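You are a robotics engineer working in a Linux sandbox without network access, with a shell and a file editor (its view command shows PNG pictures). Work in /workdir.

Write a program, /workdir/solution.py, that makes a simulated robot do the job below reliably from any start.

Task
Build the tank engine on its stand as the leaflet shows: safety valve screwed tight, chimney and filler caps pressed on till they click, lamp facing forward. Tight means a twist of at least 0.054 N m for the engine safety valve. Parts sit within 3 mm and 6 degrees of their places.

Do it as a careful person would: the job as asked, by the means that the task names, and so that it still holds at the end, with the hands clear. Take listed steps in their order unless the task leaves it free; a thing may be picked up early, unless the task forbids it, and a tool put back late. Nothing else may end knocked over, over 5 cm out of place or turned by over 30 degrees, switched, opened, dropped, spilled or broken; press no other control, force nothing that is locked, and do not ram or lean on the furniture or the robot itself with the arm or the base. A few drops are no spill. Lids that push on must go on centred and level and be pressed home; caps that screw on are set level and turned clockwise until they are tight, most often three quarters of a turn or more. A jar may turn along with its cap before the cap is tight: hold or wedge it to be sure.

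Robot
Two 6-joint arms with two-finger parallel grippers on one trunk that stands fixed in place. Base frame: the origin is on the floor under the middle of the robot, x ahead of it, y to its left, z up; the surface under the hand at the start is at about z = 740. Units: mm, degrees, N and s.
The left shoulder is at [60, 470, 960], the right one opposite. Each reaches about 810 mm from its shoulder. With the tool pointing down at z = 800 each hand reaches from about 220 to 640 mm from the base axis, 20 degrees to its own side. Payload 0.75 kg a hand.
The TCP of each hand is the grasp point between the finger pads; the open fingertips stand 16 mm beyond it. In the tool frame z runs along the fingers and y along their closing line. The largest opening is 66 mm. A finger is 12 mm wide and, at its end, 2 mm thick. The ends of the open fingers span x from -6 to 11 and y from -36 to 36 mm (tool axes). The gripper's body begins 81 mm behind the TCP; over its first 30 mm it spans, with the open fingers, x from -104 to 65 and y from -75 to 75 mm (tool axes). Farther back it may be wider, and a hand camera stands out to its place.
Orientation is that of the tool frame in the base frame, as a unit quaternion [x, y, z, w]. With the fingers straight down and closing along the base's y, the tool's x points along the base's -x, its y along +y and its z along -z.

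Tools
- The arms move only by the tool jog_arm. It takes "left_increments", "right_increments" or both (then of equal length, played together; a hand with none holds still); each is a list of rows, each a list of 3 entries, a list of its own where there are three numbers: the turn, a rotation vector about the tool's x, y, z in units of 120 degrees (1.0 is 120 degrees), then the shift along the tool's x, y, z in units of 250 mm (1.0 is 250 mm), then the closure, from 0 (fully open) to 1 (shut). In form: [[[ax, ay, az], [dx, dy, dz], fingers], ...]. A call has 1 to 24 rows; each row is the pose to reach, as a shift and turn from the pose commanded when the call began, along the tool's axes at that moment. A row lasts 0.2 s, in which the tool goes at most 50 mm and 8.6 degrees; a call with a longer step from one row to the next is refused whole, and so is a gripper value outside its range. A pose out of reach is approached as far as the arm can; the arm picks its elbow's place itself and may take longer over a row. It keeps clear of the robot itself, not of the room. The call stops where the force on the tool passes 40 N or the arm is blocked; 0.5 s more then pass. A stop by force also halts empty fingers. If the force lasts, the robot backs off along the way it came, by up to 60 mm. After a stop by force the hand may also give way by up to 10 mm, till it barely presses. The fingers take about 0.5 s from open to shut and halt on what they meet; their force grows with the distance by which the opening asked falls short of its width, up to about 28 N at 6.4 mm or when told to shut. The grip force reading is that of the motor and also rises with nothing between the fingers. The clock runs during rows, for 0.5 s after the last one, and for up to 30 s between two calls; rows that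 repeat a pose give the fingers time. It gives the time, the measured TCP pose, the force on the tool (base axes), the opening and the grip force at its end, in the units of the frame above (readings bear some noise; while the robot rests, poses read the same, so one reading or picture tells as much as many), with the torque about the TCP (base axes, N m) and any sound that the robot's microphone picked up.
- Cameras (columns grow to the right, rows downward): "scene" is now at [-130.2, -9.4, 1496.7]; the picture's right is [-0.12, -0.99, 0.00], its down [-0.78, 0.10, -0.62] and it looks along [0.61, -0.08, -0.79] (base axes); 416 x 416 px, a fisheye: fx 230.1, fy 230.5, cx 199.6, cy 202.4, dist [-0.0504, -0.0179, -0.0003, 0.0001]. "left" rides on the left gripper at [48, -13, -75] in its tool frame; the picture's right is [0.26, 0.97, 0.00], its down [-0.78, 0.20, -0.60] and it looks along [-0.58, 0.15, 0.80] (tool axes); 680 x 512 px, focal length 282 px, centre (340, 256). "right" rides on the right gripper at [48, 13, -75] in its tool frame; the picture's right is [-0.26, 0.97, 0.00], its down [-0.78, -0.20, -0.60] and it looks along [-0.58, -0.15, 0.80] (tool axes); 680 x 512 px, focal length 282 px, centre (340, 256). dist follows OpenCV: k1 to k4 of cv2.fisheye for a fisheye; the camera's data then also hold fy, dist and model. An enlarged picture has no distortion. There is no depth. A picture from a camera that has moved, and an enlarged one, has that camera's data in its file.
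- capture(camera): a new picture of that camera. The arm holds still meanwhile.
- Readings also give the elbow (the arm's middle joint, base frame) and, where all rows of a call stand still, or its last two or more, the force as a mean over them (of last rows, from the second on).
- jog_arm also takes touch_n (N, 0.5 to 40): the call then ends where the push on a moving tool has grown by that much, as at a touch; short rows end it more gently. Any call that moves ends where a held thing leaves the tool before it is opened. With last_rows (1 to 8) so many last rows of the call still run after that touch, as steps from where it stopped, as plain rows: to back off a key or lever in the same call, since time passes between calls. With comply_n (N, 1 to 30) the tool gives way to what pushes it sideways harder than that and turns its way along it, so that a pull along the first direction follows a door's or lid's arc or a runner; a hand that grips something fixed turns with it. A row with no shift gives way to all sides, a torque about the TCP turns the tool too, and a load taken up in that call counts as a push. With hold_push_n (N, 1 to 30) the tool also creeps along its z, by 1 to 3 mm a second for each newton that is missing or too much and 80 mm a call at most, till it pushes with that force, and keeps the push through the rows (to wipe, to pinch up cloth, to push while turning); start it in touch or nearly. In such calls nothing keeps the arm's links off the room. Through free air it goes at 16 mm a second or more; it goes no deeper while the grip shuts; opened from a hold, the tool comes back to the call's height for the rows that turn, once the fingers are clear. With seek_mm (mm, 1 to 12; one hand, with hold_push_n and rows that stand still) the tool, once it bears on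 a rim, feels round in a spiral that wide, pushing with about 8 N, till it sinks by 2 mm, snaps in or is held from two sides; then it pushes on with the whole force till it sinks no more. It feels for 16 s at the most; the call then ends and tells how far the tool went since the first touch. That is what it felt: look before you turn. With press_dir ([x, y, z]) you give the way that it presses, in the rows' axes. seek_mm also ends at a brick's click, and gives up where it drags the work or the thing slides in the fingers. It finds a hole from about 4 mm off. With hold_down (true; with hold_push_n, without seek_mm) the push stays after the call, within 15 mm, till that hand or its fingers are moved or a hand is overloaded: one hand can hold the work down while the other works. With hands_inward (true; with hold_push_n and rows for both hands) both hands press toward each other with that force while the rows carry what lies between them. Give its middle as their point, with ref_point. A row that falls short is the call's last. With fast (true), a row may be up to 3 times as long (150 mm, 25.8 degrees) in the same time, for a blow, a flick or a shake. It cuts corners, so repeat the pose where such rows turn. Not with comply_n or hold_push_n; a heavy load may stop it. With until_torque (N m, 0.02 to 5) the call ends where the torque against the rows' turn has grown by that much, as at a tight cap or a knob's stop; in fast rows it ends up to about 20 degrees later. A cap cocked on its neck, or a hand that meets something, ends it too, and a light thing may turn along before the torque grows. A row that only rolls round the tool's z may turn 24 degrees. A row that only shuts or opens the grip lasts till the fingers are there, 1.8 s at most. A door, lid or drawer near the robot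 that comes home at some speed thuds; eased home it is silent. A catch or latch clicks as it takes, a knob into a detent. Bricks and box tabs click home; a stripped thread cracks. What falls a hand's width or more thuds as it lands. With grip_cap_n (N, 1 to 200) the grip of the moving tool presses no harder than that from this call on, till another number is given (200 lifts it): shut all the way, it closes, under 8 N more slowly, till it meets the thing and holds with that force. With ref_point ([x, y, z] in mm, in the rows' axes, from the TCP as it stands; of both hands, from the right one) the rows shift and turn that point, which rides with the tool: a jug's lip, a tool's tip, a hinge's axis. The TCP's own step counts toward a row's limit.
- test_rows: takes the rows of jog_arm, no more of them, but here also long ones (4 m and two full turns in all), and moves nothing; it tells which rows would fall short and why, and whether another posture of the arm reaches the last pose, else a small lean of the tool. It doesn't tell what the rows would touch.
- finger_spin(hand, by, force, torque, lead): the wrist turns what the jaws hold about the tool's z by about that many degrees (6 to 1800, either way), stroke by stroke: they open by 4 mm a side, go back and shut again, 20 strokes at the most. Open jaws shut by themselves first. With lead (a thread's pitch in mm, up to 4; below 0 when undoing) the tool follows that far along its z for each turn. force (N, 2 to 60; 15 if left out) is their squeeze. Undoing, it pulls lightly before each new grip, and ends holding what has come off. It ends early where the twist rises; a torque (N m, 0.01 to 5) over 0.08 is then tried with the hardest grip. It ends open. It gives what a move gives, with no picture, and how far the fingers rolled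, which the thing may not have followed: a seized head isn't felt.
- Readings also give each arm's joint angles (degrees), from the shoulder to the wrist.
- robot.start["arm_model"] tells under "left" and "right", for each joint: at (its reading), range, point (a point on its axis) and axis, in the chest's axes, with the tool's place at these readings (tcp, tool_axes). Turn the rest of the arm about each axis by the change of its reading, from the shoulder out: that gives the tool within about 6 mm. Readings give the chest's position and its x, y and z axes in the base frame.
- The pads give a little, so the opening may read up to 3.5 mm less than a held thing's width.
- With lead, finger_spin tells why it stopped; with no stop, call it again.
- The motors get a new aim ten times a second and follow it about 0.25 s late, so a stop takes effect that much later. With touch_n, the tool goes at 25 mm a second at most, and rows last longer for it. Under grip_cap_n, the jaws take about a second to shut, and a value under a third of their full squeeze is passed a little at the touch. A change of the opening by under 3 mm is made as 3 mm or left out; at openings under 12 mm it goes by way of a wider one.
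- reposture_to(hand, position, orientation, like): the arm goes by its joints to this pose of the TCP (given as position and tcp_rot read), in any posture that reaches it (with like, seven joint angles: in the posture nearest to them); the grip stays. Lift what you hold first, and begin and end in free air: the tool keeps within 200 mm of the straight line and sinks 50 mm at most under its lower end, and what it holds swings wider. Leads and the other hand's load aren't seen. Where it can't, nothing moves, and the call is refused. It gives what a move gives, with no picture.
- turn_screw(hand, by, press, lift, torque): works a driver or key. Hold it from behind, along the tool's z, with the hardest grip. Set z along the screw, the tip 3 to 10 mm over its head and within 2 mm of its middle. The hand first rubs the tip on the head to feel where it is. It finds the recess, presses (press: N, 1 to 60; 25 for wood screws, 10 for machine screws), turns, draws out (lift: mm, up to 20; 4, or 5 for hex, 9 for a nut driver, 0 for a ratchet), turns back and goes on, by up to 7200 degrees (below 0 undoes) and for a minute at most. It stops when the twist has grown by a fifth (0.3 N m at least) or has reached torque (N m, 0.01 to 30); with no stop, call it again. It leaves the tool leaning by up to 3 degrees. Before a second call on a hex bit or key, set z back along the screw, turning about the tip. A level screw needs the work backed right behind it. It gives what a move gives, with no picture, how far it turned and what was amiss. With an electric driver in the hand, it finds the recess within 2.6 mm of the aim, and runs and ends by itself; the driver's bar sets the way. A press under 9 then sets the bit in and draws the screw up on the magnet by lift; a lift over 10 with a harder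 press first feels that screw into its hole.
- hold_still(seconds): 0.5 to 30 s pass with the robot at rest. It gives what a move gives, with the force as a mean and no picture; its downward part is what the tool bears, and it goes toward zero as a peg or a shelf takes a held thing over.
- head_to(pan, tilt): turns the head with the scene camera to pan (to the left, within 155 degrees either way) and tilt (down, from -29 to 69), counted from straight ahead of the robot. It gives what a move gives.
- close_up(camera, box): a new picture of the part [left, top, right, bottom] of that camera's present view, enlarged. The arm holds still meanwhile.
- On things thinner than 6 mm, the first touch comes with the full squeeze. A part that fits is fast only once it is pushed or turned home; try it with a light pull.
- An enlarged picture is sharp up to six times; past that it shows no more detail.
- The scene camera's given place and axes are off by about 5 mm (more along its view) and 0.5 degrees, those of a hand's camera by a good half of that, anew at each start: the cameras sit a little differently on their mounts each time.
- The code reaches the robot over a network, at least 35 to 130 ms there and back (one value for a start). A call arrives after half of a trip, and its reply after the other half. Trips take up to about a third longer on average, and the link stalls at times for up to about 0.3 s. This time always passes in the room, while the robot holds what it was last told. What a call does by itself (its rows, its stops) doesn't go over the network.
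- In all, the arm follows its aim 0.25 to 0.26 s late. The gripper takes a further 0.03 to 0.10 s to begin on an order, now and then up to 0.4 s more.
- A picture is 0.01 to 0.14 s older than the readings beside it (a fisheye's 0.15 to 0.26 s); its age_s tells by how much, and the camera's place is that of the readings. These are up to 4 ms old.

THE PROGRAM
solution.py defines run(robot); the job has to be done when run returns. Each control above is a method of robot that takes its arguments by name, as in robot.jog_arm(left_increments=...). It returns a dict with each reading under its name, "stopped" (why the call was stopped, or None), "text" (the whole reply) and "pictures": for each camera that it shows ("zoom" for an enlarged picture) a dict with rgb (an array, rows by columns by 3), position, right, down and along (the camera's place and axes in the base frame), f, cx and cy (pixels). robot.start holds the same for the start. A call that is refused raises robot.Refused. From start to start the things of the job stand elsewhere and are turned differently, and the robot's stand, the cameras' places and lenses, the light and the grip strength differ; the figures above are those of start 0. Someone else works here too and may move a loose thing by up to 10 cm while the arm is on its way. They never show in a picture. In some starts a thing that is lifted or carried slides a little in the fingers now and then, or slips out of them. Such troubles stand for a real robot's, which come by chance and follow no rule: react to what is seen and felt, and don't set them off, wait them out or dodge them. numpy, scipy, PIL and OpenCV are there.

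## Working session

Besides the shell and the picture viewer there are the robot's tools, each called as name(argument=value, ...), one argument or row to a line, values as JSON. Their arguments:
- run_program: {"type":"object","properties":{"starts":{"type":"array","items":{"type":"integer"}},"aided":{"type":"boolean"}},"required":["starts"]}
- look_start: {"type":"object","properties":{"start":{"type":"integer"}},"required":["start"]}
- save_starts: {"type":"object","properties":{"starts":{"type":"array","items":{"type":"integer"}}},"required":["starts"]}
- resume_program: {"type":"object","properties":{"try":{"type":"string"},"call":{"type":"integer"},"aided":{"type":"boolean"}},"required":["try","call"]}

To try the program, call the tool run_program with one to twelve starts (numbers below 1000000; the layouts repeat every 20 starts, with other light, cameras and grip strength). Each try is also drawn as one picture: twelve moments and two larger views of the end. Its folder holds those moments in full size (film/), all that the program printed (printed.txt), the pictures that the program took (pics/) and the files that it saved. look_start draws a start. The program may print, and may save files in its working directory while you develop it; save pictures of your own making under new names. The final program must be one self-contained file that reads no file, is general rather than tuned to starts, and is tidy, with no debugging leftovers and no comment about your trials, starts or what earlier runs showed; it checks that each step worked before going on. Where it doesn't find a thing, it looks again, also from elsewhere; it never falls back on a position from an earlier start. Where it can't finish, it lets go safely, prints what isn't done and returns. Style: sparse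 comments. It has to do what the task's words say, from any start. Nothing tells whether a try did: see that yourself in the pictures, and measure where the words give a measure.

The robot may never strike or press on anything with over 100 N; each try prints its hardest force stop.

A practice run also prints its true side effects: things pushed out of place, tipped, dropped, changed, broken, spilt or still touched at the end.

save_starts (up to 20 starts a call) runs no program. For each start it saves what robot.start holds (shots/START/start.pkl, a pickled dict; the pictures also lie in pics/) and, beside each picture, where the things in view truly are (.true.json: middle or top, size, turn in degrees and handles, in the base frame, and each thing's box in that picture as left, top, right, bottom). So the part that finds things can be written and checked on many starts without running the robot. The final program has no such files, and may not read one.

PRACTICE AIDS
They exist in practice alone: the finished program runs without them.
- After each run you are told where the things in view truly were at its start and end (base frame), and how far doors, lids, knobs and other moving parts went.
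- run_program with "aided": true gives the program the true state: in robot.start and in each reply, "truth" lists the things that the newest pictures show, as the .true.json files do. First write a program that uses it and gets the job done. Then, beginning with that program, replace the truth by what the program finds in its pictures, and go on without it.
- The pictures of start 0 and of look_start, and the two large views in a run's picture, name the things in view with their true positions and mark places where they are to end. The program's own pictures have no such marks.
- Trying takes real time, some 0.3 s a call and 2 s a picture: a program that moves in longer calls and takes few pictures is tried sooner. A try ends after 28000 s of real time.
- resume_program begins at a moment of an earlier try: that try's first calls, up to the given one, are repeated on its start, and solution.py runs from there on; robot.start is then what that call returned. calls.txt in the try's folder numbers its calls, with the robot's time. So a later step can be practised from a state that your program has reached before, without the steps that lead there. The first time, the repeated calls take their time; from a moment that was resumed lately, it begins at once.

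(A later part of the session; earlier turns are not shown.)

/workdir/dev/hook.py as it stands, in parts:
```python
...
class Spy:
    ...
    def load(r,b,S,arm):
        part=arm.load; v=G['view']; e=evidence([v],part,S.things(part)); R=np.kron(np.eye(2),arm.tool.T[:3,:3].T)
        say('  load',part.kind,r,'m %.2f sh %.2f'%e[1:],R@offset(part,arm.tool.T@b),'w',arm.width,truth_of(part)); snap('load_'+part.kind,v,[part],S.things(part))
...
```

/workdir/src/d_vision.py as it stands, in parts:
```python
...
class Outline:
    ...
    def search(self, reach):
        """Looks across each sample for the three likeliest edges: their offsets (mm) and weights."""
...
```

```bash
cd /workdir && cat src/h_plan.py; cat src/a_base.py
```

```text
from g_scene import *


# ---------------------------------------------------------------- ways to hold a part

TIP = np.array([2.8, 0, 17.0])
Grasps = namedtuple("Grasps", "tool width cost")
# Where on the pad a part is met: aside of its middle line and behind its tip, and a cost.
BITES = ((0, 5.5, 0), (0, 3, 0.6), (3, 3, 1.6), (-3, 3, 1.6))
PLAIN = ("wheelset", "chassis", "toolbox", "sand dome", "steam dome", "bunker", "gas tank", "cab")


def level_axis(degrees):
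    return about("z", degrees)[:, 1]


def rolled_axis(degrees):
    return about("x", degrees)[:, 1]


def pinches(kind):
    """Where a part can be pinched: the middle, the closing line, the width there and a cost."""
    X, Y, Z = np.eye(3)
    turns, rolls = range(0, 180, 15), (0, -12, 12, -24, 24, -36, 36, -48, 48)
    return {
        "wheelset": [((0, 0, 0), X, 7, 0)],
        "chassis": [((3, s * 31, -3.5), Y, 30, 0) for s in SIDES],
        "toolbox": [((0, 0, 9), Y, 15.5, 0), ((0, 0, 9), X, 30.5, 0.3), ((0, 0, 9), Z, 17.6, 1)],
        "tank": [((x, 0, 19), Y, 21, abs(x) / 25) for x in (-42, -28, -14, 0, 14, 28, 42)]
                + [((40, 0, 32.5), level_axis(a), 7.7, 8) for a in (45, 90, 135)] + [((0, 0, 14.5), Z, 29, 2)],
        "lamp": [((0, 0, 13), level_axis(a), 14, 0) for a in range(-45, 46, 15)] + [((0, 0, 12.5), Z, 25, 2)]
                + [((0.7, 0, 13), level_axis(a), 16, 1.5) for a in range(60, 121, 15)] + [((0, 0, 3.5), level_axis(a), 14, 2) for a in turns],
        "smokebox": [((0, 0, 36), rolled_axis(a), 48, abs(a) / 30) for a in rolls]
                    + [((2, y, z), X, 39.5, 1) for y, z in ((0, 51), (11, 36), (-11, 36))]
                    + [((0, 0, z), level_axis(a), 9.6, z / 2 - 30) for z in (65.5, 67.5) for a in turns],
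        "boiler": [((x, 0, 36), rolled_axis(a), 42, toll + abs(a) / 30) for x, toll in ((-27, 9), (-6, 0), (9, 0.4)) for a in rolls]
                  + [((3, 0, 62), level_axis(a), 13, 3) for a in turns] + [((3, 0, 41), Z, 52, 3)],
        "valve": [((0, 0, 14), Y, 16, 0), ((0, 0, 18), Y, 16, 0.3), ((0, 0, 2.5), Y, 16, 3), ((0, 0, 8.5), Z, 30.6, 2)],
        "sand dome": [((0, 0, 9), Y, 20.8, 0)],
        "steam dome": [((0, 0, 11), Y, 24.9, 0)],
        "bunker": [((0, y, 25), X, 18.5, abs(y) / 25) for y in (-16, 0, 16)] + [((0, 0, 22), Y, 60, 1.5)],
        "gas tank": [((0, 0, z), Y, 25.5, abs(z - 26) / 25) for z in (18, 26, 33)],
        "cab": [((0, y, z), X, 45, abs(y) / 25) for y, z in ((0, 74), (0, 58), (-9, 74), (9, 74), (-30, 45), (30, 45))]
               + [((x, s * 42.75, 79), Y, 2.5, 4) for x in (-9, 0, 9) for s in SIDES]
               + [((s * 21.25, 0, 77), X, 2.5, 3) for s in SIDES] + [((x, s * 43, 21.4), Z, 42.8, 4) for x in (-4, 0, 4) for s in SIDES],
        "roof": [((0, 0, 20), X, 17.8, 0), ((0, 0, 20), Y, 17.8, 0.3)] + [((0, y, 10), X, 53, 1 + abs(y) / 25) for y in (-20, 0, 20)],
        "cap": [((0, 0, 6.5), Y, 15, 0), ((0, 0, 8.5), Y, 15, 0.6), ((0, 0, 10.3), Y, 15, 1.5), ((0, 0, 6.1), Z, 12.3, 2)],
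        "chimney": [((0, 0, z), Y, 15.5, abs(z - 26) / 20) for z in (16, 24, 31)] + [((0, 0, 44), Y, 21.6, 2), ((0, 0, 24), Z, 48, 3)],
    }[kind]


@cache
def grasps(kind):
    """Poses of the tool in a part's frame at which the pads, and nothing else, meet the part."""
    part, found = Body(kind, SHAPES[kind], np.eye(4)), []
    for middle, axis, width, cost in pinches(kind):
        x = unit(np.cross(axis, UP if abs(axis[2]) < 0.9 else [1, 0, 0]))
        flips = [axis] if kind in ROUND and not axis[2] else [axis, -axis]
        leans = np.arange(-180, 180, 5.0)
        if kind == "wheelset" or kind in ROUND and axis[2]:
            leans = leans[np.abs(leans) < (16 if kind == "wheelset" else 6)]
        for y in flips:
            z = rot(np.multiply.outer(leans, axis)) @ np.cross(x, -axis)
            R = np.stack([np.cross(y, z), np.broadcast_to(y, z.shape), z], -1)
            for aside, bite, toll in BITES[:4 if kind == "cap" else 1 if kind in PLAIN else 2]:
                T = frame(R, middle - R @ (TIP + [aside, 0, -bite]))
                T = T[hand_gaps(T, width + 2.4, [part], 3.0) > -0.6] if width < 63 else T
                T = T[pad_gaps(T, width, part) > -0.7]
                found += [(pose, width, cost + toll) for pose in T]
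    return Grasps(*map(np.array, zip(*found)))


def pad_gaps(T, width, part):
    points = hand_points(T, width)[:, HAND_POINTS[:, 2] > -12]
    return gaps(points, np.zeros(points.shape[1]), [part], 3.0)


# ---------------------------------------------------------------- plans to bring a part to its place

Leg = namedtuple("Leg", "cost arm grasp width spare source target final")
PICK_SPARE, DROP_SPARE, REGRASP = 11, 4, 4
HAVENS = np.array([(290, 0), (370, 0)] + [(x, s * y) for s in SIDES for x, y in ((390, 130), (420, 330), (560, 260))])
CELL = 4


def strain(arm, T, rise, weight=0, slack=0):
    """How awkward tool poses are for an arm, also when raised; infinite where it can't take them."""
    cost = (angle(T[..., :3, 2], -UP) / 45) ** 2 + (angle(T[..., :3, :3] @ arm.camera.local[:3, 2], -UP) / 70) ** 2
    for q, spare in ((arm.joints(T), slack), (arm.joints(shift(0, 0, rise) @ T), slack + 5)):
        room = np.minimum(q - Q_LOW, Q_HIGH - q)
        cost = cost + np.maximum(1 - room / [5, 10, 26 + 30 * weight, 15, 12, 10], 0) ** 2 @ [1, 1, 2.5, 1, 1, 1]
        cost = np.where((room + np.multiply.outer(spare, [0.5, 0.1, 1, 0.5, 0.3, 0.5])).min(-1) > 0, cost, np.inf)
    if weight > 0.2:
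        cost = cost + 5 * np.maximum(overload(arm.hand, arm.joints(T), weight) + 0.2, 0)
    wrist = (T[..., :3, 3] - WRIST * T[..., :3, 2] - SHOULDER[arm.hand])[..., :2]
    return np.where(norm(wrist) > 200, cost, np.inf)


def crowding(gap):
    cost = 0.5 * np.maximum(1 - gap / 12, 0) + 3 * np.maximum(1 - gap / 4, 0) ** 2 + 8 * np.maximum(0.5 - gap, 0)
    return np.where(gap > -1.2, cost, np.inf)


def cheapest(options):
    """Of some tuples of arrays that begin with a cost for each arm and grasp, the entries of least cost."""
    columns = [np.array(column) for column in zip(*options)]
    best = (columns[0].argmin(0), *np.indices(columns[0].shape[1:]))
    return [column[best] for column in columns]


def stances(kind):
    """Poses, on a top at height 0, in which a part may be put down on its way."""
    turns, heights = rests(SHAPES[kind])
    if kind == "wheelset":
        return [shift(0, 0, 21)]
    poses = [] if kind == "valve" else [shift(0, 0, -SHAPES[kind].low[2])]
    ups = turns[np.argmin(np.abs(turns[:, 2, 2])), 2:] if kind in ROUND else np.vstack([np.eye(3)[:2], -np.eye(3)[:2]])
    for up in () if kind in ("chassis", "roof") else ups:
        k = np.argmax(turns[:, 2] @ up)
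        if angle(turns[k, 2], up) < 16:
            poses.append(frame(turns[k], heights[k] * UP - turns[k] @ SHAPES[kind].middle))
    return poses


def floor_plan(scene, obstacles):
    """Cells of the board and the table, with their distance from any thing and from any edge."""
    low, size = np.array([-620, -200]), (110, 310)
    taken, edges = np.zeros(size, np.uint8), np.ones(size, np.uint8)

    def outline(corners):
        return cv2.convexHull(np.int32(np.round((corners[:, :2] - low) / CELL)))

    for body in obstacles:
        corners = apply(inv(scene.bench.T) @ body.T, body.shape.corners)
        if body.kind in ("table", "board"):
            cv2.polylines(edges, [outline(corners)], True, 0)
        else:
            for piece in np.split(corners, body.shape.first_corner[1:]):
                cv2.fillConvexPoly(taken, outline(piece), 1)
    x, y = np.meshgrid(low[0] + CELL * np.arange(size[1]), low[1] + CELL * np.arange(size[0]))
    level = np.where((np.abs(x) < 380) & (np.abs(y - 45) < 155), 0, -9)
    return np.stack([x, y, level], -1), [CELL * cv2.distanceTransform(free, cv2.DIST_L2, 5) for free in (1 - taken, edges)]


class Planner:
    """Finds the cheapest chain of picks and put-downs, by either arm, that ends at a part's seat.

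    Ghosts are the parts that will be on the engine by the time this one is due."""

    def __init__(self, scene, part, seat, rise, ghosts=(), ignored=()):
        self.scene, self.part, self.seat, self.rise = scene, part, seat, rise
        self.twins, self.weight = symmetries(part.kind, 48), WEIGHTS.get(part.kind, 0)
        self.obstacles, self.ghosts = scene.obstacles(part, *ignored), list(ghosts)
        self.holder = next((arm for arm in scene.arms if arm.load is part), None)
        self.grasps = grasps(part.kind)
        if self.holder:
            held = inv(part.local)[None], [self.holder.width], [np.inf]
            self.grasps = Grasps(*map(np.concatenate, zip(self.grasps, held)))

    def holds(self, pose, spare, rise, obstacles, wanted=True, sweep=0):
        """For each arm and grasp: the least cost of it on the part at a pose, and the twin of that pose that gives it.

        With a sweep, so many twins to either side count too. The grasp that a hand has now is judged leniently."""
        tool, width, toll = self.grasps
        poses = pose @ self.twins
        T = poses[None] @ tool[:, None]
        steep = (T[..., 2, 2] < -0.25) & np.reshape(wanted, (-1, 1))
        cost = np.full((2,) + steep.shape, np.inf)
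        for k, arm in enumerate(self.scene.arms):
            cost[k, steep] = strain(arm, T[steep], rise, self.weight, 3 * np.isinf(toll)[np.nonzero(steep)[0]])
        able = np.isfinite(cost).any(0)
        g = np.nonzero(able)[0]
        cost[:, able] += crowding(hand_gaps(T[able], np.minimum(width + spare, OPEN)[g], obstacles, 12.0) + np.isinf(toll)[g])
        cost = np.max([np.roll(cost, step, 2) for step in range(-sweep, sweep + 1)], 0)
        return cost.min(2), poses[cost.argmin(2)]

    def picks(self, obstacles, shunned=()):
        """For each arm and grasp: the least cost of picking the part up, the pose that it's taken for, and the spare opening.

        Where no good grasp is in reach, the pads may twist a light part into one."""
        part, found = self.part, []
        tries = [(0, PICK_SPARE, 0), (0, 5, 1.5)] + [(s * a, PICK_SPARE + a / 3, 2 + a / 8) for a in (12, 24, 36, 48) for s in SIDES]
        for twist, spare, toll in tries[:2 if part.kind == "chassis" or not self.scene.grounds(part) else None]:
            if found and min(cost.min() for cost, *_ in found) < toll + 2.5:
                break
            cost, poses = self.holds(turned(part.T, about("z", twist), part.middle), spare, 15, obstacles)
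            k, g = np.nonzero(np.isfinite(cost))
            T = poses[k, g] @ self.grasps.tool[g]
            if twist:
                cost[k, g] += crowding(hand_gaps(T, np.minimum(self.grasps.width[g] + spare, OPEN), [part], 4.0))
            for arm, failed in shunned:
                cost[k, g] += 5 * (k == self.scene.arms.index(arm)) * (np.sum(T[:, :3, :3] * failed[:3, :3], (1, 2)) > 2.9)
            found.append((cost + toll + self.grasps.cost, poses, np.full(cost.shape, spare)))
        return cheapest(found)

    def drops(self, seat, obstacles):
        """For each arm and grasp: the least cost of bringing the part to its seat, and the pose that it has there.

        The valve needs room for a stroke. A cap may be let go of higher up, or aslant, on its neck."""
        tries = [(np.eye(4), 0, 0)]
        if self.part.kind == "valve":
            tries = [(np.eye(4), 6, 0), (np.eye(4), 4, 1.5), (np.eye(4), 2, 5)]
        if self.part.kind == "cap":
            tries += [(frame(about("x", a), 2.5 * UP), 0, 1.5 + a ** 2 / 36) for a in (0, 6, -6, 12, -12)]
        found = []
        for change, sweep, toll in tries:
            cost, poses = self.holds(seat @ change, 10 if sweep else DROP_SPARE, self.rise, obstacles, sweep=sweep)
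            found.append((cost + toll, poses))
        return cheapest(found)

    def in_place(self):
        """How to take hold of the part again where it stands in its socket, or None."""
        cost, poses = self.drops(self.part.T, self.obstacles)
        k, g = np.unravel_index((cost + self.grasps.cost).argmin(), cost.shape)
        leg = Leg(cost[k, g], self.scene.arms[k], self.grasps.tool[g], self.grasps.width[g], 10, poses[k, g], poses[k, g], True)
        return leg if np.isfinite(leg.cost) else None

    def blocker(self):
        """A loose part that makes this one much harder to pick up, or None."""
        loose = [other for other in self.scene.loose if other is not self.part]
        crowded = self.picks(self.obstacles)[0].min()
        if crowded > 9:
            cost, poses, spares = self.picks([body for body in self.obstacles if body not in loose])
            k, g = np.unravel_index(cost.argmin(), cost.shape)
            if cost[k, g] < crowded - 7:
                T, opening = (poses[k, g] @ self.grasps.tool[g])[None], min(self.grasps.width[g] + spares[k, g], OPEN)
                return min(loose, key=lambda other: hand_gaps(T, opening, [other])[0])
        return None

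    def stages(self):
        """Poses for putting the part down, with the cost of each arm and grasp there, heeding only the top below."""
        scene, (tool, width, _) = self.scene, self.grasps
        floor = Body("board", SHAPES["board"], np.eye(4))
        cells, (room, inland) = floor_plan(scene, self.obstacles + self.ghosts)
        places = apply(scene.bench.T, cells)
        remote = norm(places[None, ..., :2] - HAVENS[:, None, None])
        for stance in stances(self.part.kind):
            upright = self.part.kind in ROUND and stance[2, 2] > 0.99
            local = (stance @ self.twins)[None] @ tool[:, None]
            cost = np.full(local.shape[:2], np.inf)
            steep = local[..., 2, 2] < -0.5
            cost[steep] = crowding(hand_gaps(local[steep], np.minimum(width + PICK_SPARE, OPEN)[np.nonzero(steep)[0]], [floor], 12.0))
            g, s = np.nonzero(np.isfinite(cost))
            for yaw in frame(about("z", np.arange(0, 1 if upright else 360, 20))) if len(g) else ():
                foot = np.round(apply(yaw @ stance, hull_corners(self.part.shape))[:, :2] / CELL).astype(np.int32)
                middle = np.abs(foot).max()
                kernel = cv2.fillConvexPoly(np.zeros((2 * middle + 1,) * 2, np.uint8), cv2.convexHull(foot + middle), 1)
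                clear, level = (cv2.erode(x, kernel, borderValue=0) for x in (room, inland))
                worth = np.where((clear > 10) & (level > 6), np.minimum(clear, 55) + np.minimum(level, 20), -np.inf) - 0.6 * remote
                for k in {np.argmax(w) for w in worth if np.isfinite(w.max())}:
                    pose = scene.bench.T @ shift(cells.reshape(-1, 3)[k]) @ yaw
                    costs = np.full((2, len(tool)), np.inf, np.float32)
                    for row, arm in zip(costs, scene.arms):
                        np.minimum.at(row, g, strain(arm, pose @ local[g, s], 15, self.weight) + cost[g, s])
                    yield pose @ stance, costs + np.float32(max(1 - clear.ravel()[k] / 40, 0))

    def first_leg(self, shunned=(), early=False):
        """What to do next with the part, or None; early, it only goes to where it can be fetched from later."""
        scene, grasp, later = self.scene, self.grasps, self.obstacles + self.ghosts
        if self.holder:
            first = np.full((2, len(grasp.tool)), np.inf)
            first[scene.arms.index(self.holder), -1] = 0
            sources, spares = np.broadcast_to(self.part.T, first.shape + (4, 4)), np.full(first.shape, PICK_SPARE)
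        else:
            first, sources, spares = self.picks(self.obstacles, shunned)

        def leg(entry, targets, rest, final):
            k, g = np.unravel_index((first + entry).argmin(), first.shape)
            return Leg(first[k, g] + entry[k, g] + rest, scene.arms[k], grasp.tool[g], grasp.width[g], spares[k, g],
                       sources[k, g], targets[k, g], final)

        last, targets = self.drops(self.seat, later)
        best = leg(last, targets, np.inf if early else 0, True)
        stages = list(self.stages()) if best.cost > (25 if self.holder else 10) and np.isfinite(first).any() else []
        costs, checked = np.float32([cost for _, cost in stages]), {}
        for _ in range(80 if stages else 0):
            onward = last
            for _ in range(3):
                rest = (costs + np.float32(grasp.cost + onward)).min((1, 2)) + REGRASP
                onward = np.minimum(last, (costs + rest[:, None, None]).min(0))
            total = (np.float32(first) + costs).min((1, 2)) + rest
            i = total.argmin()
            if not total[i] < best.cost:
                break
            if i in checked:
                best = leg(costs[i], checked[i], rest[i], False)
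                break
            costs[i], checked[i] = self.holds(stages[i][0], PICK_SPARE, 15, later, np.isfinite(costs[i]).any(0))
        return best if np.isfinite(best.cost) else None
"""Builds the model tank engine on its stand, in the order of its leaflet."""
import re
from collections import namedtuple
from contextlib import suppress
from functools import cache

import cv2
import numpy as np
from scipy.linalg import block_diag
from scipy.spatial import ConvexHull
from scipy.spatial.transform import Rotation

HANDS = ("left", "right")
UP = np.array([0.0, 0.0, 1.0])
RANDOM = np.random.default_rng(1)


# ---------------------------------------------------------------- frames

def rot(vector):
    """Rotation matrix (or a stack of them) of a rotation vector in degrees."""
    vector = np.array(vector, float)
    return Rotation.from_rotvec(vector.reshape(-1, 3), degrees=True).as_matrix().reshape(vector.shape + (3,))


def rotvec(matrix):
    return Rotation.from_matrix(matrix).as_rotvec(degrees=True)


def about(axis, degrees):
    k, i, j = np.roll([0, 1, 2], -"xyz".index(axis))
    R, cos, sin = np.zeros(np.shape(degrees) + (3, 3)), np.cos(np.radians(degrees)), np.sin(np.radians(degrees))
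    R[..., k, k], R[..., i, i], R[..., j, j], R[..., j, i], R[..., i, j] = 1, cos, cos, sin, -sin
    return R


def frame(R=np.eye(3), p=(0, 0, 0)):
    R, p = np.asarray(R, float), np.asarray(p, float)
    T = np.zeros(np.broadcast_shapes(R.shape[:-2], p.shape[:-1]) + (4, 4))
    T[..., :3, :3], T[..., :3, 3], T[..., 3, 3] = R, p, 1
    return T


def shift(x, y=None, z=None):
    return frame(p=x if y is None else (x, y, z))


def inv(T):
    R = np.swapaxes(T[..., :3, :3], -1, -2)
    return frame(R, -(R @ T[..., :3, 3:])[..., 0])


def apply(T, points):
    return np.asarray(points, float) @ T[:3, :3].T + T[:3, 3]


def unit(v):
    return v / np.maximum(norm(v), 1e-12)[..., None]


def norm(v):
    return np.sqrt(np.sum(np.square(v), -1))


def angle(a, b):
    return np.degrees(np.arccos(np.clip(np.sum(unit(a) * unit(b), -1), -1, 1)))


def swing(a, b):
    """The smallest rotation that takes direction a to b."""
    axis = np.cross(a, b)
    if norm(axis) < 1e-9:
        axis = np.cross(a, np.eye(3)[np.argmin(np.abs(a))])
    return rot(unit(axis) * angle(a, b))


def turned(T, R, point):
    return frame(R, point - R @ point) @ T


def heading(T):
    return np.degrees(np.arctan2(T[1, 0], T[0, 0]))


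# ---------------------------------------------------------------- arm kinematics

SHOULDER = {"left": np.array([60, 470, 960.1]), "right": np.array([60, -470, 960.1])}
MIRROR = {"left": np.array([-1, 1, 1, -1, 1, -1]), "right": np.ones(6)}
ELBOW_OFFSET, LINK, WRIST = 59.5, 300.0, 199.7
UPPER_ARM = np.hypot(ELBOW_OFFSET, LINK)
BEND = np.degrees(np.arctan2(ELBOW_OFFSET, LINK))
Q_LOW = np.array([-120, -60, 26, -150, 14, -170])
Q_HIGH = np.array([120, 69.5, 155, 150, 121, 170])
DOWN = np.diag([-1.0, 1.0, -1.0])


def chain(hand, q):
    """Tool pose, joint axes and points on them."""
    q = np.asarray(q, float)
    R = np.broadcast_to(np.eye(3), q.shape[:-1] + (3, 3))
    p = np.broadcast_to(SHOULDER[hand], q.shape[:-1] + (3,))
    links = {1: (ELBOW_OFFSET, 0, LINK), 2: (0, 0, LINK), 5: (0, 0, WRIST)}
    axes, points = [], []
    for j, axis in enumerate("zyyzyz"):
        axes.append(R[..., "xyz".index(axis)])
        points.append(p)
        R = R @ about(axis, q[..., j])
        p = p + R @ np.array(links.get(j, (0, 0, 0)), float)
    return frame(R, p), np.stack(axes, -2), np.stack(points, -2)


def forward(hand, q):
    return chain(hand, q)[0]


def jacobian(hand, q, point=(0, 0, 0)):
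    """Shift (mm) of a point of the tool, and its turn (degrees), for a degree of each joint."""
    T, axes, points = chain(hand, q)
    return np.vstack([np.radians(np.cross(axes, apply(T, point) - points)).T, axes.T])


def joints_for(hand, T):
    """Joint angles for a tool pose, elbow up; out of reach the elbow is straight."""
    w = T[..., :3, 3] - WRIST * T[..., :3, 2] - SHOULDER[hand]
    q1 = np.degrees(np.arctan2(w[..., 1], w[..., 0]))
    bend = np.arccos(np.clip((np.sum(w * w, -1) - UPPER_ARM ** 2 - LINK ** 2) / (2 * UPPER_ARM * LINK), -1, 1))
    lean = np.arctan2(np.hypot(w[..., 0], w[..., 1]), w[..., 2])
    q2 = np.degrees(lean - np.arctan2(LINK * np.sin(bend), UPPER_ARM + LINK * np.cos(bend))) - BEND
    q3 = np.degrees(bend) + BEND
    M = np.swapaxes(about("z", q1) @ about("y", q2 + q3), -1, -2) @ T[..., :3, :3]
    q4 = np.arctan2(M[..., 1, 2], M[..., 0, 2])
    q5 = np.arccos(np.clip(M[..., 2, 2], -1, 1))
    q6 = np.arctan2(M[..., 2, 1], -M[..., 2, 0])
    return np.stack([q1, q2, q3, np.degrees(q4), np.degrees(q5), np.degrees(q6)], -1)


def joint_room(q):
    """Degrees to the nearest end of the comfortable joint range."""
    return np.minimum(q - Q_LOW, Q_HIGH - q).min(-1)


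def camera_mount(hand):
    side = 1 if hand == "right" else -1
    return frame(about("z", 15 * side) @ about("y", -36.65) @ about("z", 90), (48.2, 13.0 * side, -74.6 - 0.5 * side))
```

```bash
cd /workdir && cat dev/hook.py dev/full.py; ls runs/032_start29 | head; awk '/right filler cap/{f=1} f' runs/032_start29/trace.txt | head -90 | cut -c1-230
```

```text
"""logging wrappers for development runs"""
import sys; sys.path.insert(0,'/workdir/dev')
from dv import *
import i_build, g_scene, f_arm, e_search, h_plan
from i_build import *
class Spy:
    def __init__(s,robot,n=0): s.r=robot; s.n=n; s.start=robot.start; s.Refused=robot.Refused; s.truth={}; s.t=0; s.texts=[]
    def __getattr__(s,name):
        f=getattr(s.r,name)
        def call(**k):
            s.n+=1; r=f(**k); s.t=r.get('time_s',s.t); t=r.get('truth') or []
            s.seen=t['things'] if isinstance(t,dict) else t
            extra=[l for l in r['text'].split('\n') if l and not l.startswith(('left','right','time','chest','head','stops so','truth','pic','The pic'))]
            if extra and name not in('capture','close_up'): say('   !',name,str(extra)[:400])
            if name not in('capture','close_up'): s.texts.append((s.n,r['text']))
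            return r
        return call
G={}
def say(*a):
    print('%d %.0fs'%(G['spy'].n,G['spy'].t),*[np.round(x,1).tolist() if isinstance(x,np.ndarray) else '%.2f'%x if isinstance(x,float) else x for x in a],file=G['f'],flush=True)
def wrap(cls,name,after,before=None):
    f=getattr(cls,name)
    def g(*a,**k):
        b=before(*a,**k) if before else None; r=f(*a,**k); after(r,b,*a,**k); return r
    setattr(cls,name,g)
def snap(tag,view,bodies,others):
    os.makedirs('o',exist_ok=True); im=draw(view,bodies,others,count=400)
    cv2.imwrite('o/%04d_%s.jpg'%(G['spy'].n,tag.replace(' ','')),im[:,:,::-1],[1,88])
def state(B):
    spy=B.scene.robot; holders=[B.scene]+B.scene.arms
    for h in holders: h.robot=None
    keep=[(a.picture,a.reply) for a in B.scene.arms]
    for a in B.scene.arms: a.picture=None; a.reply={k:v for k,v in a.reply.items() if k!='pictures'}
    import io; buf=io.BytesIO(); P=pickle.Pickler(buf); ids={id(v):k for k,v in SHAPES.items()}
    P.persistent_id=lambda o: ids.get(id(o)); P.dump(B)
    for h in holders: h.robot=spy
    for a,(p,r) in zip(B.scene.arms,keep): a.picture,a.reply=p,r
    return buf.getvalue()
def restore(data,robot=None):
    import io; U=pickle.Unpickler(io.BytesIO(data) if isinstance(data,bytes) else open(data,'rb')); U.persistent_load=SHAPES.get; B=U.load()
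    for h in [B.scene]+B.scene.arms: h.robot=robot
    return B
def keep(B,tag):
    os.makedirs('s',exist_ok=True); open('s/%04d_%s.pkl'%(G['spy'].n,tag.replace(' ','')),'wb').write(state(B))
def truth_of(part):
    X=[x for x in getattr(G['spy'],'seen',[]) if NAMES.get(x['name'])==part.kind]
    if not X: return ''
    x=min(X,key=lambda x:norm(part.middle-x['centre'])); return 'truth-me %s t%s y%s'%((x['centre']-part.middle).round(1).tolist(),x['tilt'],x['yaw'])
def install(robot,n=0,pics=True):
    import traceback
    spy=G['spy']=Spy(robot,n); G['f']=open('trace.txt','w') if pics else sys.stdout; i_build.print=lambda *a:say('>>>',*a)
    if G.get('done'): return spy
    G['done']=1
    def rec(r,b,arm,*a,**k): G['view']=r
    wrap(Arm,'close_up',rec)
    def looked(r,b,S,arm,*a,**k):
        G['view']=r; d=offset(arm.tool,b)
        if norm(d[:3])>.8 or norm(d[3:])>.3: say('   look',arm.hand,d)
        elif norm(d)==0: say('   look',arm.hand,'NOT LOCATED')
        snap('look',r,[S.bench]+S.built+S.loose+arm.fingers,[]); keep(G['B'],'look')
    def exam(r,T,S,arm,view,part):
        v=G['view']; e=evidence([v],part,S.things(part))
        say('  exam',part.kind,r,'m %.2f sh %.2f'%e[1:],np.r_[part.middle-part.at(T).middle,misturn(part.kind,T,part.T)],'up %.2f'%part.T[2,2],'riv',[round(float(h)) for h,_ in part.rivals],truth_of(part)); snap('exam_'+part.kind,v,[part],S.things(part))
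    def load(r,b,S,arm):
        part=arm.load; v=G['view']; e=evidence([v],part,S.things(part)); R=np.kron(np.eye(2),arm.tool.T[:3,:3].T)
        say('  load',part.kind,r,'m %.2f sh %.2f'%e[1:],R@offset(part,arm.tool.T@b),'w',arm.width,truth_of(part)); snap('load_'+part.kind,v,[part],S.things(part))
    def seated(r,b,B,arm,part,name):
        v=G['view']; e=evidence([v],part,B.scene.things(part)); d=inv(B.seat_pose(name))@nearest_twin(part.kind,part.T,B.seat_pose(name))
        say('SEATED' if r else 'NOT SEATED',name,'m %.2f'%e.match,d[:3,3],rotvec(d[:3,:3]),'hd %.0f'%heading(part.T),'views',len(part.sights),truth_of(part),'cpu %.0f'%time.process_time(),'wall %.0f'%(time.time()-T0)); snap('seat_'+name,v,[part],B.scene.things(part))
    if pics:
        wrap(Scene,'look',looked,lambda S,arm,*a,**k:arm.tool.T)
        wrap(Scene,'confirm',exam,lambda S,arm,view,part:part.T); wrap(Scene,'look_at_load',load,lambda S,arm:arm.load.local)
        wrap(Builder,'seated',seated); wrap(Builder,'adopt',lambda r,b,B,part,name:(say('FITTED',name),keep(B,'after_'+name)))
        wrap(Scene,'find_parts',lambda r,b,S,v,*a,**k:(say('found',[p.kind for p in r],'missing',S.missing()),snap('parts',v,[S.bench]+S.loose,[]) if r else 0))
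    def leg(r,b,P,*a,**k):
        say(' plan',P.part.kind,*(('none',) if r is None else (r.arm.hand,'cost',r.cost,'final' if r.final else 'stage %s'%r.target[:3,3].round(),'tilts %.0f %.0f'%(angle((r.source@r.grasp)[:3,2],-UP),angle((r.target@r.grasp)[:3,2],-UP)),'w',float(r.width))),'%.1fs'%(time.process_time()-b))
    wrap(Planner,'first_leg',leg,lambda *a,**k:time.process_time()); wrap(Planner,'in_place',leg,lambda *a,**k:time.process_time())
    wrap(Arm,'follow',lambda r,b,arm,*a,**k:say('    follow',arm.load and arm.load.kind,(forward(arm.hand,arm.q)-forward(arm.hand,arm.intent))[:3,3],'q3 %.0f'%arm.q[2],'F %.0f'%norm(np.array(arm.reply[arm.hand+'_force']))))
    wrap(Arm,'settle',lambda r,b,arm,T,way,pts,*a,**k:say('   settle',arm.short_of(T,pts),'calls',G['spy'].n-b),lambda *a,**k:G['spy'].n)
    wrap(Arm,'creep',lambda r,b,arm,T,p,*a,**k:say('    creep',-arm.short_of(T,p),rotvec(arm.tool.T[:3,:3]@T[:3,:3].T),'F %.0f'%norm(np.array(arm.reply[arm.hand+'_force']))))
    wrap(Arm,'stir',lambda r,b,arm,T,p:say('   STIR',r,-arm.short_of(T,p),'calls',G['spy'].n-b),lambda *a:G['spy'].n)
    wrap(Scene,'relieve',lambda r,b,S,arm:say('   RELIEVE',b,arm.q,overload(arm.hand,b,arm.payload),overload(arm.hand,arm.q,arm.payload)),lambda S,arm:arm.q)
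    wrap(Arm,'press',lambda r,b,arm,way,p:say('   press',arm.clicked,-arm.short_of(b[0],p),'calls',G['spy'].n-b[1]),lambda arm,*a:(arm.tool.T,G['spy'].n))
    wrap(Arm,'grip',lambda r,b,arm,o,**k:say('    grip',float(o),'w',arm.width,'f',arm.reply[arm.hand+'_grip_force'],(arm.tool.T-b)[:3,3]),lambda arm,*a,**k:arm.tool.T)
    adv=Builder.advance
    def advance(B,*a):
        try: return adv(B,*a)
        except Setback: raise
        except Exception: say('BUG',traceback.format_exc()[-700:]); raise
    Builder.advance=advance
    return spy
T0=time.time()
import sys; sys.path.insert(0,'/workdir/dev')
from hook import *
@experiment(4200)
def run(robot):
    B=G['B']=Builder(install(robot)); LOG.append(G['spy'].texts); B.build()
    B.empty_hands()
    for arm in B.scene.arms: B.scene.park(arm)
    print('undone',[n for n in SEATS if n not in B.fitted])
calls.txt
film
film.png
log.pkl
o
pics
printed.txt
s
solution.py
trace.txt
915 1554s SEATED right filler cap m 0.76 [-0.2, -0.4, 1.1] [-0.4, 0.4, -0.1] hd 22 views 2 truth-me [1.7, -3.0, 0.9] t0 y85.0 cpu 160 wall 2791
915 1554s FITTED right filler cap
915 1554s  plan cap right cost 2.31 final tilts 15 15 w 15.00 7.5s
916 1566s     follow None [0.4, -0.3, 1.6] q3 109 F 8
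917 1572s     follow None [-0.6, -0.7, -1.7] q3 67 F 10
919 1572s   exam cap True m 0.88 sh 1.00 [0.2, -0.2, 0.5, -0.2, 0.4, 0.0] up 1.00 riv [] truth-me [-0.5, -3.5, 0.3] t0 y-15.0
920 1574s     follow None [-0.3, -0.3, -2.3] q3 66 F 13
921 1575s     follow None [-1.1, -1.0, -2.1] q3 65 F 12
922 1576s     follow None [-0.6, 1.4, -1.6] q3 66 F 9
923 1578s     follow None [0.2, 0.0, -0.4] q3 65 F 11
923 1578s    settle [[-0.1, 0.1, 0.4]] calls 4
924 1579s     creep [0.3, 0.1, 0.8] [0.0, -0.2, 0.2] F 11
925 1580s     grip 0.00 w 13.80 f 33.10 [0.7, 0.2, -0.4]
926 1582s     follow cap [0.4, -0.5, 0.1] q3 65 F 4
928 1582s   load cap True m 0.47 sh 1.00 [-0.2, 0.2, -0.2, -0.1, -0.3, 0.0] w 13.80 truth-me [-0.8, -3.0, 1.6] t0 y-15.0
928 1582s  plan cap right cost 0.50 final tilts 15 15 w 13.80 6.7s
930 1595s     follow cap [0.7, -0.1, 0.7] q3 49 F 4
932 1595s   load cap True m 0.34 sh 1.00 [0.1, 0.1, -0.4, -0.0, -0.2, 0.0] w 13.80 
933 1597s     follow cap [0.3, 0.0, -0.2] q3 49 F 17
934 1599s     follow cap [0.6, -0.6, -0.2] q3 50 F 3
935 1600s     follow cap [-1.8, -0.2, -2.0] q3 49 F 5
936 1602s     follow cap [-0.4, -0.2, -0.3] q3 50 F 5
936 1602s    settle [[0.5, 0.3, 0.4], [0.5, 0.3, 0.4]] calls 4
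939 1605s     creep [-0.2, 0.2, -1.6] [0.0, 0.0, 0.2] F 5
940 1607s     grip 25.80 w 26.00 f 0.10 [0.5, 0.8, 0.5]
941 1609s     follow None [-0.9, -0.9, -2.0] q3 52 F 11
943 1617s     follow None [1.8, 1.1, 3.6] q3 51 F 13
945 1617s   exam cap True m 0.82 sh 1.00 [-0.3, 0.0, 0.0, -0.2, -0.7, -0.3] up 1.00 riv [] truth-me [1.7, -2.5, 0.1] t0 y15.0
946 1619s     follow None [-0.3, -0.7, -0.3] q3 55 F 5
947 1620s     follow None [-0.7, -0.2, -0.4] q3 56 F 5
948 1622s     follow None [-0.1, -1.9, -1.2] q3 54 F 5
949 1624s     follow None [0.4, -0.2, -1.0] q3 55 F 4
949 1624s    settle [[-0.2, 0.3, 1.0]] calls 4
951 1626s     creep [0.2, -0.8, -0.5] [-0.2, -0.0, 0.0] F 5
953 1628s    ! jog_arm ['heard: snap']
954 1630s    press True [0.1, -0.1, -1.7] calls 3
955 1632s     follow None [-0.2, -0.6, -1.7] q3 52 F 6
957 1632s SEATED left filler cap m 0.80 [-0.2, -0.0, -0.2] [0.0, -0.0, 0.4] hd -164 views 1 truth-me [71.4, -2.7, 1.2] t0 y85.0 cpu 176 wall 2921
957 1632s FITTED left filler cap
957 1632s  plan chimney right cost 3.91 final tilts 27 65 w 15.50 0.7s
958 1638s     follow None [0.7, -1.5, -1.0] q3 99 F 4
960 1638s   exam chimney True m 0.77 sh 1.00 [-0.3, -1.1, -0.7, -5.2, 0.3, 0.4] up 0.06 riv [] truth-me [3.1, -0.0, -0.4] t87 y173.0
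960 1638s  plan chimney right cost 3.62 final tilts 27 60 w 15.50 0.8s
961 1641s     follow None [0.3, -1.1, -1.7] q3 97 F 3
963 1641s   exam chimney True m 0.77 sh 1.00 [0.1, 0.1, -0.2, 0.1, 0.3, -0.0] up 0.06 riv [] truth-me [3.1, -0.2, -0.2] t87 y173.0
964 1642s     follow None [0.0, -1.4, -1.5] q3 96 F 9
965 1644s     follow None [-1.2, -1.2, -1.7] q3 94 F 9
966 1646s     follow None [0.1, 0.6, -0.4] q3 95 F 9
967 1647s     follow None [0.9, 0.6, 0.1] q3 94 F 9
967 1647s    settle [[-0.8, -0.6, -0.2]] calls 4
968 1648s     creep [-0.0, -0.2, 0.7] [-0.2, 0.1, -0.1] F 8
969 1649s     grip 0.00 w 14.50 f 33.40 [0.2, 0.9, -0.1]
970 1651s     follow chimney [0.2, 0.3, -0.0] q3 93 F 5
972 1651s   load chimney True m 0.72 sh 0.93 [0.2, 0.2, 0.2, -0.2, -0.5, 0.0] w 14.50 truth-me [2.6, -0.4, 0.2] t87 y173.0
972 1651s  plan chimney right cost 1.96 final tilts 26 61 w 14.50 0.2s
973 1657s     follow chimney [-0.7, -0.6, -0.7] q3 80 F 3
975 1657s   load chimney True m 0.66 sh 0.93 [-0.1, -0.0, 0.1, 0.8, -0.2, -0.3] w 14.50 truth-me [2.7, -2.7, -0.3] t0 y-54.0
976 1659s     follow chimney [-0.8, -1.8, -4.4] q3 80 F 10
977 1660s     follow chimney [-0.7, -0.3, -1.4] q3 80 F 3
978 1662s     follow chimney [0.6, -1.6, -3.1] q3 79 F 5
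979 1663s     follow chimney [0.6, -0.1, 0.0] q3 80 F 4
980 1665s     follow chimney [0.4, -1.7, -2.7] q3 79 F 5
981 1666s     follow chimney [-0.1, 0.4, -0.1] q3 79 F 3
981 1666s    settle [[-0.2, -0.2, 0.1], [-0.2, -0.2, 0.1]] calls 6
983 1668s     creep [-0.0, -0.7, -1.1] [-0.2, -0.1, 0.1] F 2
986 1672s    ! jog_arm ['heard: snap']
987 1675s    press True [-0.5, -1.3, -3.0] calls 4
988 1676s     grip 30.50 w 30.60 f 0.00 [-0.2, -0.4, -0.1]
989 1678s     follow None [0.6, -0.8, 0.4] q3 90 F 11
991 1678s SEATED chimney m 0.74 [-0.7, -0.4, 0.8] [-1.5, -0.6, 0.1] hd -156 views 1 truth-me [2.1, -3.1, 0.1] t0 y-54.0 cpu 179 wall 3002
991 1678s FITTED chimney
993 1686s     follow None [0.3, -1.0, -0.9] q3 110 F 7
```

```bash
cd /workdir && awk '$1>=845 && $1<=915' runs/032_start29/trace.txt | cut -c1-200; cat > /tmp/txt.py <<'E'
import sys,pickle,re,numpy as np
run,st,a,b=sys.argv[1],sys.argv[2],int(sys.argv[3]),int(sys.argv[4]); hand=sys.argv[5]
L=pickle.load(open(f'/workdir/runs/{run}_start{st}/log.pkl','rb'))
for n,t in L[0]:
    if a<=n<=b:
        g=lambda k:re.search(hand+'_'+k+r': (.*)',t)
        print(n,*[g(k).group(1) for k in('position','force','ft_torque','joint angles','width') if g(k)],[l for l in t.split('\n') if l.startswith(('heard','stop'))])
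E
python3 /tmp/txt.py 032 29 868 912 right
```

```text
845 1440s     follow None [-0.9, -0.8, -0.4] q3 60 F 13
847 1440s   exam cap True m 0.84 sh 1.00 [-0.4, -0.5, -0.7, -1.4, 0.6, 0.4] up 1.00 riv [] truth-me [1.9, -0.0, 0.6] t0 y-37.0
848 1442s     follow None [-0.5, -0.0, -1.2] q3 63 F 5
849 1444s     follow None [-0.3, 0.1, -1.1] q3 65 F 4
849 1444s    settle [[0.2, -0.2, 1.1]] calls 2
850 1445s     creep [0.1, 0.0, -0.4] [0.3, -0.1, 0.1] F 4
851 1446s     grip 0.00 w 13.80 f 33.30 [0.3, -0.9, -0.3]
852 1448s     follow cap [-0.8, -0.5, -0.4] q3 67 F 13
854 1448s   load cap True m 0.80 sh 1.00 [0.1, 0.1, -0.3, 0.0, -0.2, 0.1] w 13.80 truth-me [2.1, -0.1, 0.9] t0 y-38.0
854 1448s  plan cap right cost 8.81 final tilts 30 24 w 13.80 3.6s
856 1459s     follow cap [1.2, -0.0, 22.8] q3 31 F 9
858 1459s   load cap True m 0.74 sh 1.00 [0.1, -0.0, 0.0, -0.1, 0.1, -0.1] w 13.80 truth-me [2.0, -2.2, 1.1] t6 y82.0
859 1461s     follow cap [-0.7, -1.6, -0.7] q3 28 F 18
860 1463s     follow cap [-1.2, -0.3, -1.1] q3 32 F 22
861 1464s     follow cap [0.1, -1.7, -0.5] q3 29 F 18
862 1466s     follow cap [0.3, -0.3, -0.4] q3 31 F 22
862 1466s    settle [[-0.3, 0.4, 0.3], [-0.3, 0.4, 0.3]] calls 4
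865 1469s     creep [0.9, -1.2, 0.8] [-0.1, -0.3, -0.1] F 4
866 1470s     grip 29.80 w 29.90 f 0.00 [0.3, -0.4, 0.6]
867 1473s     follow None [-0.6, -1.2, -1.2] q3 26 F 17
868 1478s     follow None [-1.4, -1.1, -0.6] q3 28 F 18
870 1478s   exam cap True m 0.70 sh 0.89 [-2.0, 0.5, -3.7, 0.8, -5.6, -0.0] up 1.00 riv [] truth-me [2.5, -2.2, -0.0] t0 y83.0
871 1480s     follow None [-0.5, -1.2, -1.0] q3 27 F 16
872 1481s     follow None [-0.7, -0.1, -0.2] q3 30 F 21
872 1481s    settle [[0.7, 0.1, 0.2]] calls 2
878 1488s     creep [0.6, 0.3, 1.2] [0.6, -0.6, -0.0] F 18
886 1500s    press False [-1.8, 0.0, 9.8] calls 8
887 1504s     follow None [0.1, -1.6, 5.5] q3 22 F 6
888 1510s     follow None [-1.1, -1.2, -1.0] q3 28 F 19
890 1510s   exam cap True m 0.65 sh 1.00 [-0.2, 0.1, -0.6, -0.2, -0.8, -0.1] up 1.00 riv [] truth-me [2.7, -3.3, 0.6] t0 y85.0
891 1513s     follow None [-1.1, -1.3, -0.9] q3 24 F 16
892 1515s     follow None [0.0, -0.9, 2.0] q3 27 F 19
893 1517s     follow None [-0.6, -1.9, -6.5] q3 25 F 15
894 1518s     follow None [-0.5, 0.2, -1.5] q3 29 F 21
894 1518s    settle [[0.5, -0.2, 1.4]] calls 4
896 1520s     creep [0.5, -0.4, 0.9] [0.2, -0.5, 0.0] F 20
907 1539s    press False [0.2, 0.6, 17.8] calls 11
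908 1542s     follow None [1.2, -0.3, 4.4] q3 22 F 6
912 1551s     follow None [1.0, -1.1, -1.6] q3 110 F 8
913 1554s     follow None [0.7, -0.0, 0.5] q3 63 F 12
915 1554s SEATED right filler cap m 0.76 [-0.2, -0.4, 1.1] [-0.4, 0.4, -0.1] hd 22 views 2 truth-me [1.7, -3.0, 0.9] t0 y85.0 cpu 160 wall 2791
915 1554s FITTED right filler cap
915 1554s  plan cap right cost 2.31 final tilts 15 15 w 15.00 7.5s
868 [561.5, -45.9, 907.9] [-14.1, -10.6, -1.4] [0.05, -0.12, -0.03] [39.3, 57.4, 0.0, 28.3, 3.0, 72.9, 26.5] 0.0 []
871 [564.1, -40.9, 886.3] [-12.8, -10.2, -1.6] [-0.04, 0.11, 0.04] [39.7, 60.2, 0.0, 26.9, 2.3, 71.6, 26.8] 0.0 []
872 [566.0, -41.8, 875.0] [15.9, 13.6, 0.1] [-0.15, 0.12, 0.01] [39.5, 60.0, 0.0, 29.7, 2.7, 68.9, 26.6] 0.0 []
873 [566.9, -41.5, 874.1] [14.2, 12.2, 0.3] [-0.15, 0.11, -0.01] [39.4, 59.9, 0.0, 30.0, 2.8, 68.3, 26.6] 0.0 []
874 [567.1, -41.7, 869.4] [14.7, 12.9, 2.0] [-0.16, 0.17, -0.03] [39.4, 59.6, 0.0, 31.6, 2.9, 66.9, 26.4] 0.0 []
875 [566.9, -41.9, 869.4] [15.8, 12.4, 1.4] [-0.14, 0.1, 0.02] [39.4, 59.3, 0.0, 32.1, 2.9, 66.5, 26.4] 0.0 []
876 [566.9, -41.9, 869.4] [14.5, 12.5, 1.7] [-0.14, 0.12, -0.03] [39.4, 59.1, 0.0, 32.5, 2.9, 66.2, 26.4] 0.0 []
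877 [567.1, -41.8, 869.3] [13.1, 11.9, 2.8] [-0.14, 0.15, 0.01] [39.4, 59.0, 0.0, 32.9, 2.9, 65.8, 26.4] 0.0 []
878 [567.2, -41.7, 869.4] [13.0, 11.5, 2.5] [-0.13, 0.1, -0.01] [39.4, 58.9, 0.0, 32.9, 2.9, 65.7, 26.4] 0.0 []
879 [565.3, -42.7, 868.5] [9.0, 7.7, 6.2] [-0.02, 0.11, -0.02] [39.4, 55.5, 0.0, 40.3, 3.1, 59.9, 26.3] 0.0 []
880 [565.1, -43.1, 869.0] [14.2, 12.9, 10.2] [-0.33, 0.31, 0.0] [39.4, 54.3, 0.0, 42.8, 3.1, 57.7, 26.1] 0.0 []
881 [564.9, -43.3, 869.5] [15.3, 12.6, 12.8] [-0.51, 0.5, 0.01] [39.4, 53.3, 0.0, 44.9, 3.1, 55.7, 25.9] 0.0 []
882 [564.8, -43.6, 869.9] [14.7, 12.8, 16.3] [-0.74, 0.65, 0.02] [39.4, 52.4, 0.0, 46.8, 3.1, 53.9, 25.7] 0.0 []
883 [564.5, -43.7, 870.5] [15.0, 13.6, 19.4] [-0.88, 0.7, 0.03] [39.5, 51.4, 0.0, 48.8, 3.1, 51.9, 25.7] 0.0 []
884 [565.4, -44.0, 871.1] [15.4, 13.1, 23.0] [-0.95, 0.84, 0.07] [39.4, 51.0, 0.0, 49.9, 3.1, 50.5, 25.4] 0.0 []
885 [565.3, -43.7, 871.6] [18.8, 14.3, 26.8] [-1.13, 1.02, 0.07] [39.4, 50.2, 0.0, 51.6, 3.1, 48.6, 25.4] 0.0 []
886 [565.3, -41.9, 879.3] [-15.2, -10.9, -1.5] [0.12, -0.07, 0.03] [39.4, 56.2, 0.0, 36.6, 3.1, 63.6, 26.0] 0.0 []
887 [565.3, -44.3, 913.9] [-4.3, -2.1, -3.2] [0.13, -0.09, 0.01] [39.3, 59.9, 0.0, 22.3, 2.7, 76.0, 26.6] 0.0 []
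888 [558.6, -46.8, 907.8] [-14.7, -11.1, -2.6] [0.08, -0.15, 0.02] [38.6, 57.4, 0.0, 28.3, 5.8, 73.9, 12.2] 0.0 []
891 [562.7, -40.3, 889.1] [-11.9, -10.7, -0.7] [-0.07, 0.2, 0.01] [38.9, 61.3, 0.0, 24.3, 5.8, 73.8, 12.4] 0.0 []
892 [565.9, -42.2, 878.1] [14.4, 12.2, 0.8] [-0.14, 0.14, -0.03] [38.5, 61.2, 0.0, 26.6, 6.1, 71.4, 11.8] 0.0 []
893 [563.2, -40.9, 883.5] [-11.5, -9.9, -1.0] [0.12, -0.12, 0.02] [38.8, 61.2, 0.0, 25.5, 5.8, 72.8, 12.1] 0.0 []
894 [565.4, -41.1, 874.6] [16.4, 13.3, -0.2] [-0.15, 0.11, 0.01] [38.6, 60.3, 0.0, 29.1, 6.0, 69.4, 11.6] 0.0 []
895 [565.7, -41.9, 870.3] [9.2, 8.7, -2.3] [-0.07, 0.01, 0.01] [38.6, 60.2, 0.0, 30.2, 6.1, 68.4, 11.4] 0.0 []
896 [566.4, -41.8, 869.9] [15.7, 12.6, 0.1] [-0.14, 0.13, 0.0] [38.5, 60.1, 0.0, 30.4, 6.1, 68.0, 11.4] 0.0 []
897 [564.9, -43.3, 869.5] [14.9, 12.3, 6.1] [-0.11, 0.11, -0.04] [38.5, 56.3, 0.0, 38.5, 6.4, 61.9, 10.9] 0.0 []
898 [564.1, -43.5, 869.2] [13.6, 11.6, 7.1] [-0.1, 0.08, 0.03] [38.5, 55.2, 0.0, 40.9, 6.6, 59.9, 10.6] 0.0 []
899 [563.6, -43.9, 869.1] [12.8, 12.4, 9.9] [-0.09, 0.11, -0.03] [38.5, 54.0, 0.0, 43.4, 6.7, 57.7, 10.5] 0.0 []
900 [563.1, -44.0, 869.2] [14.2, 11.7, 12.2] [-0.1, 0.17, -0.03] [38.5, 53.2, 0.0, 45.3, 6.9, 56.0, 10.4] 0.0 []
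901 [563.2, -44.1, 869.2] [16.7, 10.4, 14.7] [-0.12, 0.29, -0.06] [38.5, 52.3, 0.0, 47.2, 7.1, 54.1, 10.3] 0.0 []
902 [563.5, -44.3, 869.3] [15.2, 10.1, 17.0] [-0.15, 0.4, -0.06] [38.5, 51.6, 0.0, 48.7, 7.3, 52.4, 10.3] 0.0 []
903 [563.6, -44.4, 869.2] [15.1, 10.4, 20.4] [-0.14, 0.48, -0.03] [38.4, 51.0, 0.0, 50.1, 7.4, 50.9, 10.2] 0.0 []
904 [564.1, -44.6, 868.9] [16.7, 10.4, 23.3] [-0.12, 0.62, -0.05] [38.4, 50.4, 0.0, 51.7, 7.6, 49.1, 10.2] 0.0 []
905 [564.5, -44.7, 869.1] [18.3, 11.6, 27.2] [-0.64, 0.72, -0.12] [38.4, 49.8, 0.0, 53.0, 7.7, 47.4, 9.8] 0.0 []
906 [564.7, -44.7, 869.6] [18.1, 13.1, 33.0] [-1.12, 1.02, -0.08] [38.4, 49.3, 0.0, 54.3, 7.8, 45.9, 9.3] 0.0 []
907 [566.3, -41.4, 887.6] [-13.9, -11.3, -1.9] [0.1, -0.12, -0.01] [38.5, 57.2, 0.0, 33.2, 6.4, 66.4, 10.8] 0.0 []
908 [564.1, -43.7, 913.5] [-3.1, -3.9, -3.0] [0.18, -0.08, -0.02] [38.5, 60.0, 0.0, 22.4, 6.0, 76.1, 12.2] 0.0 []
911 [590.9, -146.3, 950.9] [17.1, 9.2, 1.7] [0.17, -0.11, -0.02] [29.8, 48.2, 0.0, 37.0, 5.0, 77.6, 7.8] 0.0 []
912 [341.0, -541.6, 1028.5] [8.1, -0.6, 1.6] [-0.04, -0.17, -0.05] [-14.4, -12.6, 0.0, 109.8, 0.1, 82.9, -14.4] 0.0 []
```

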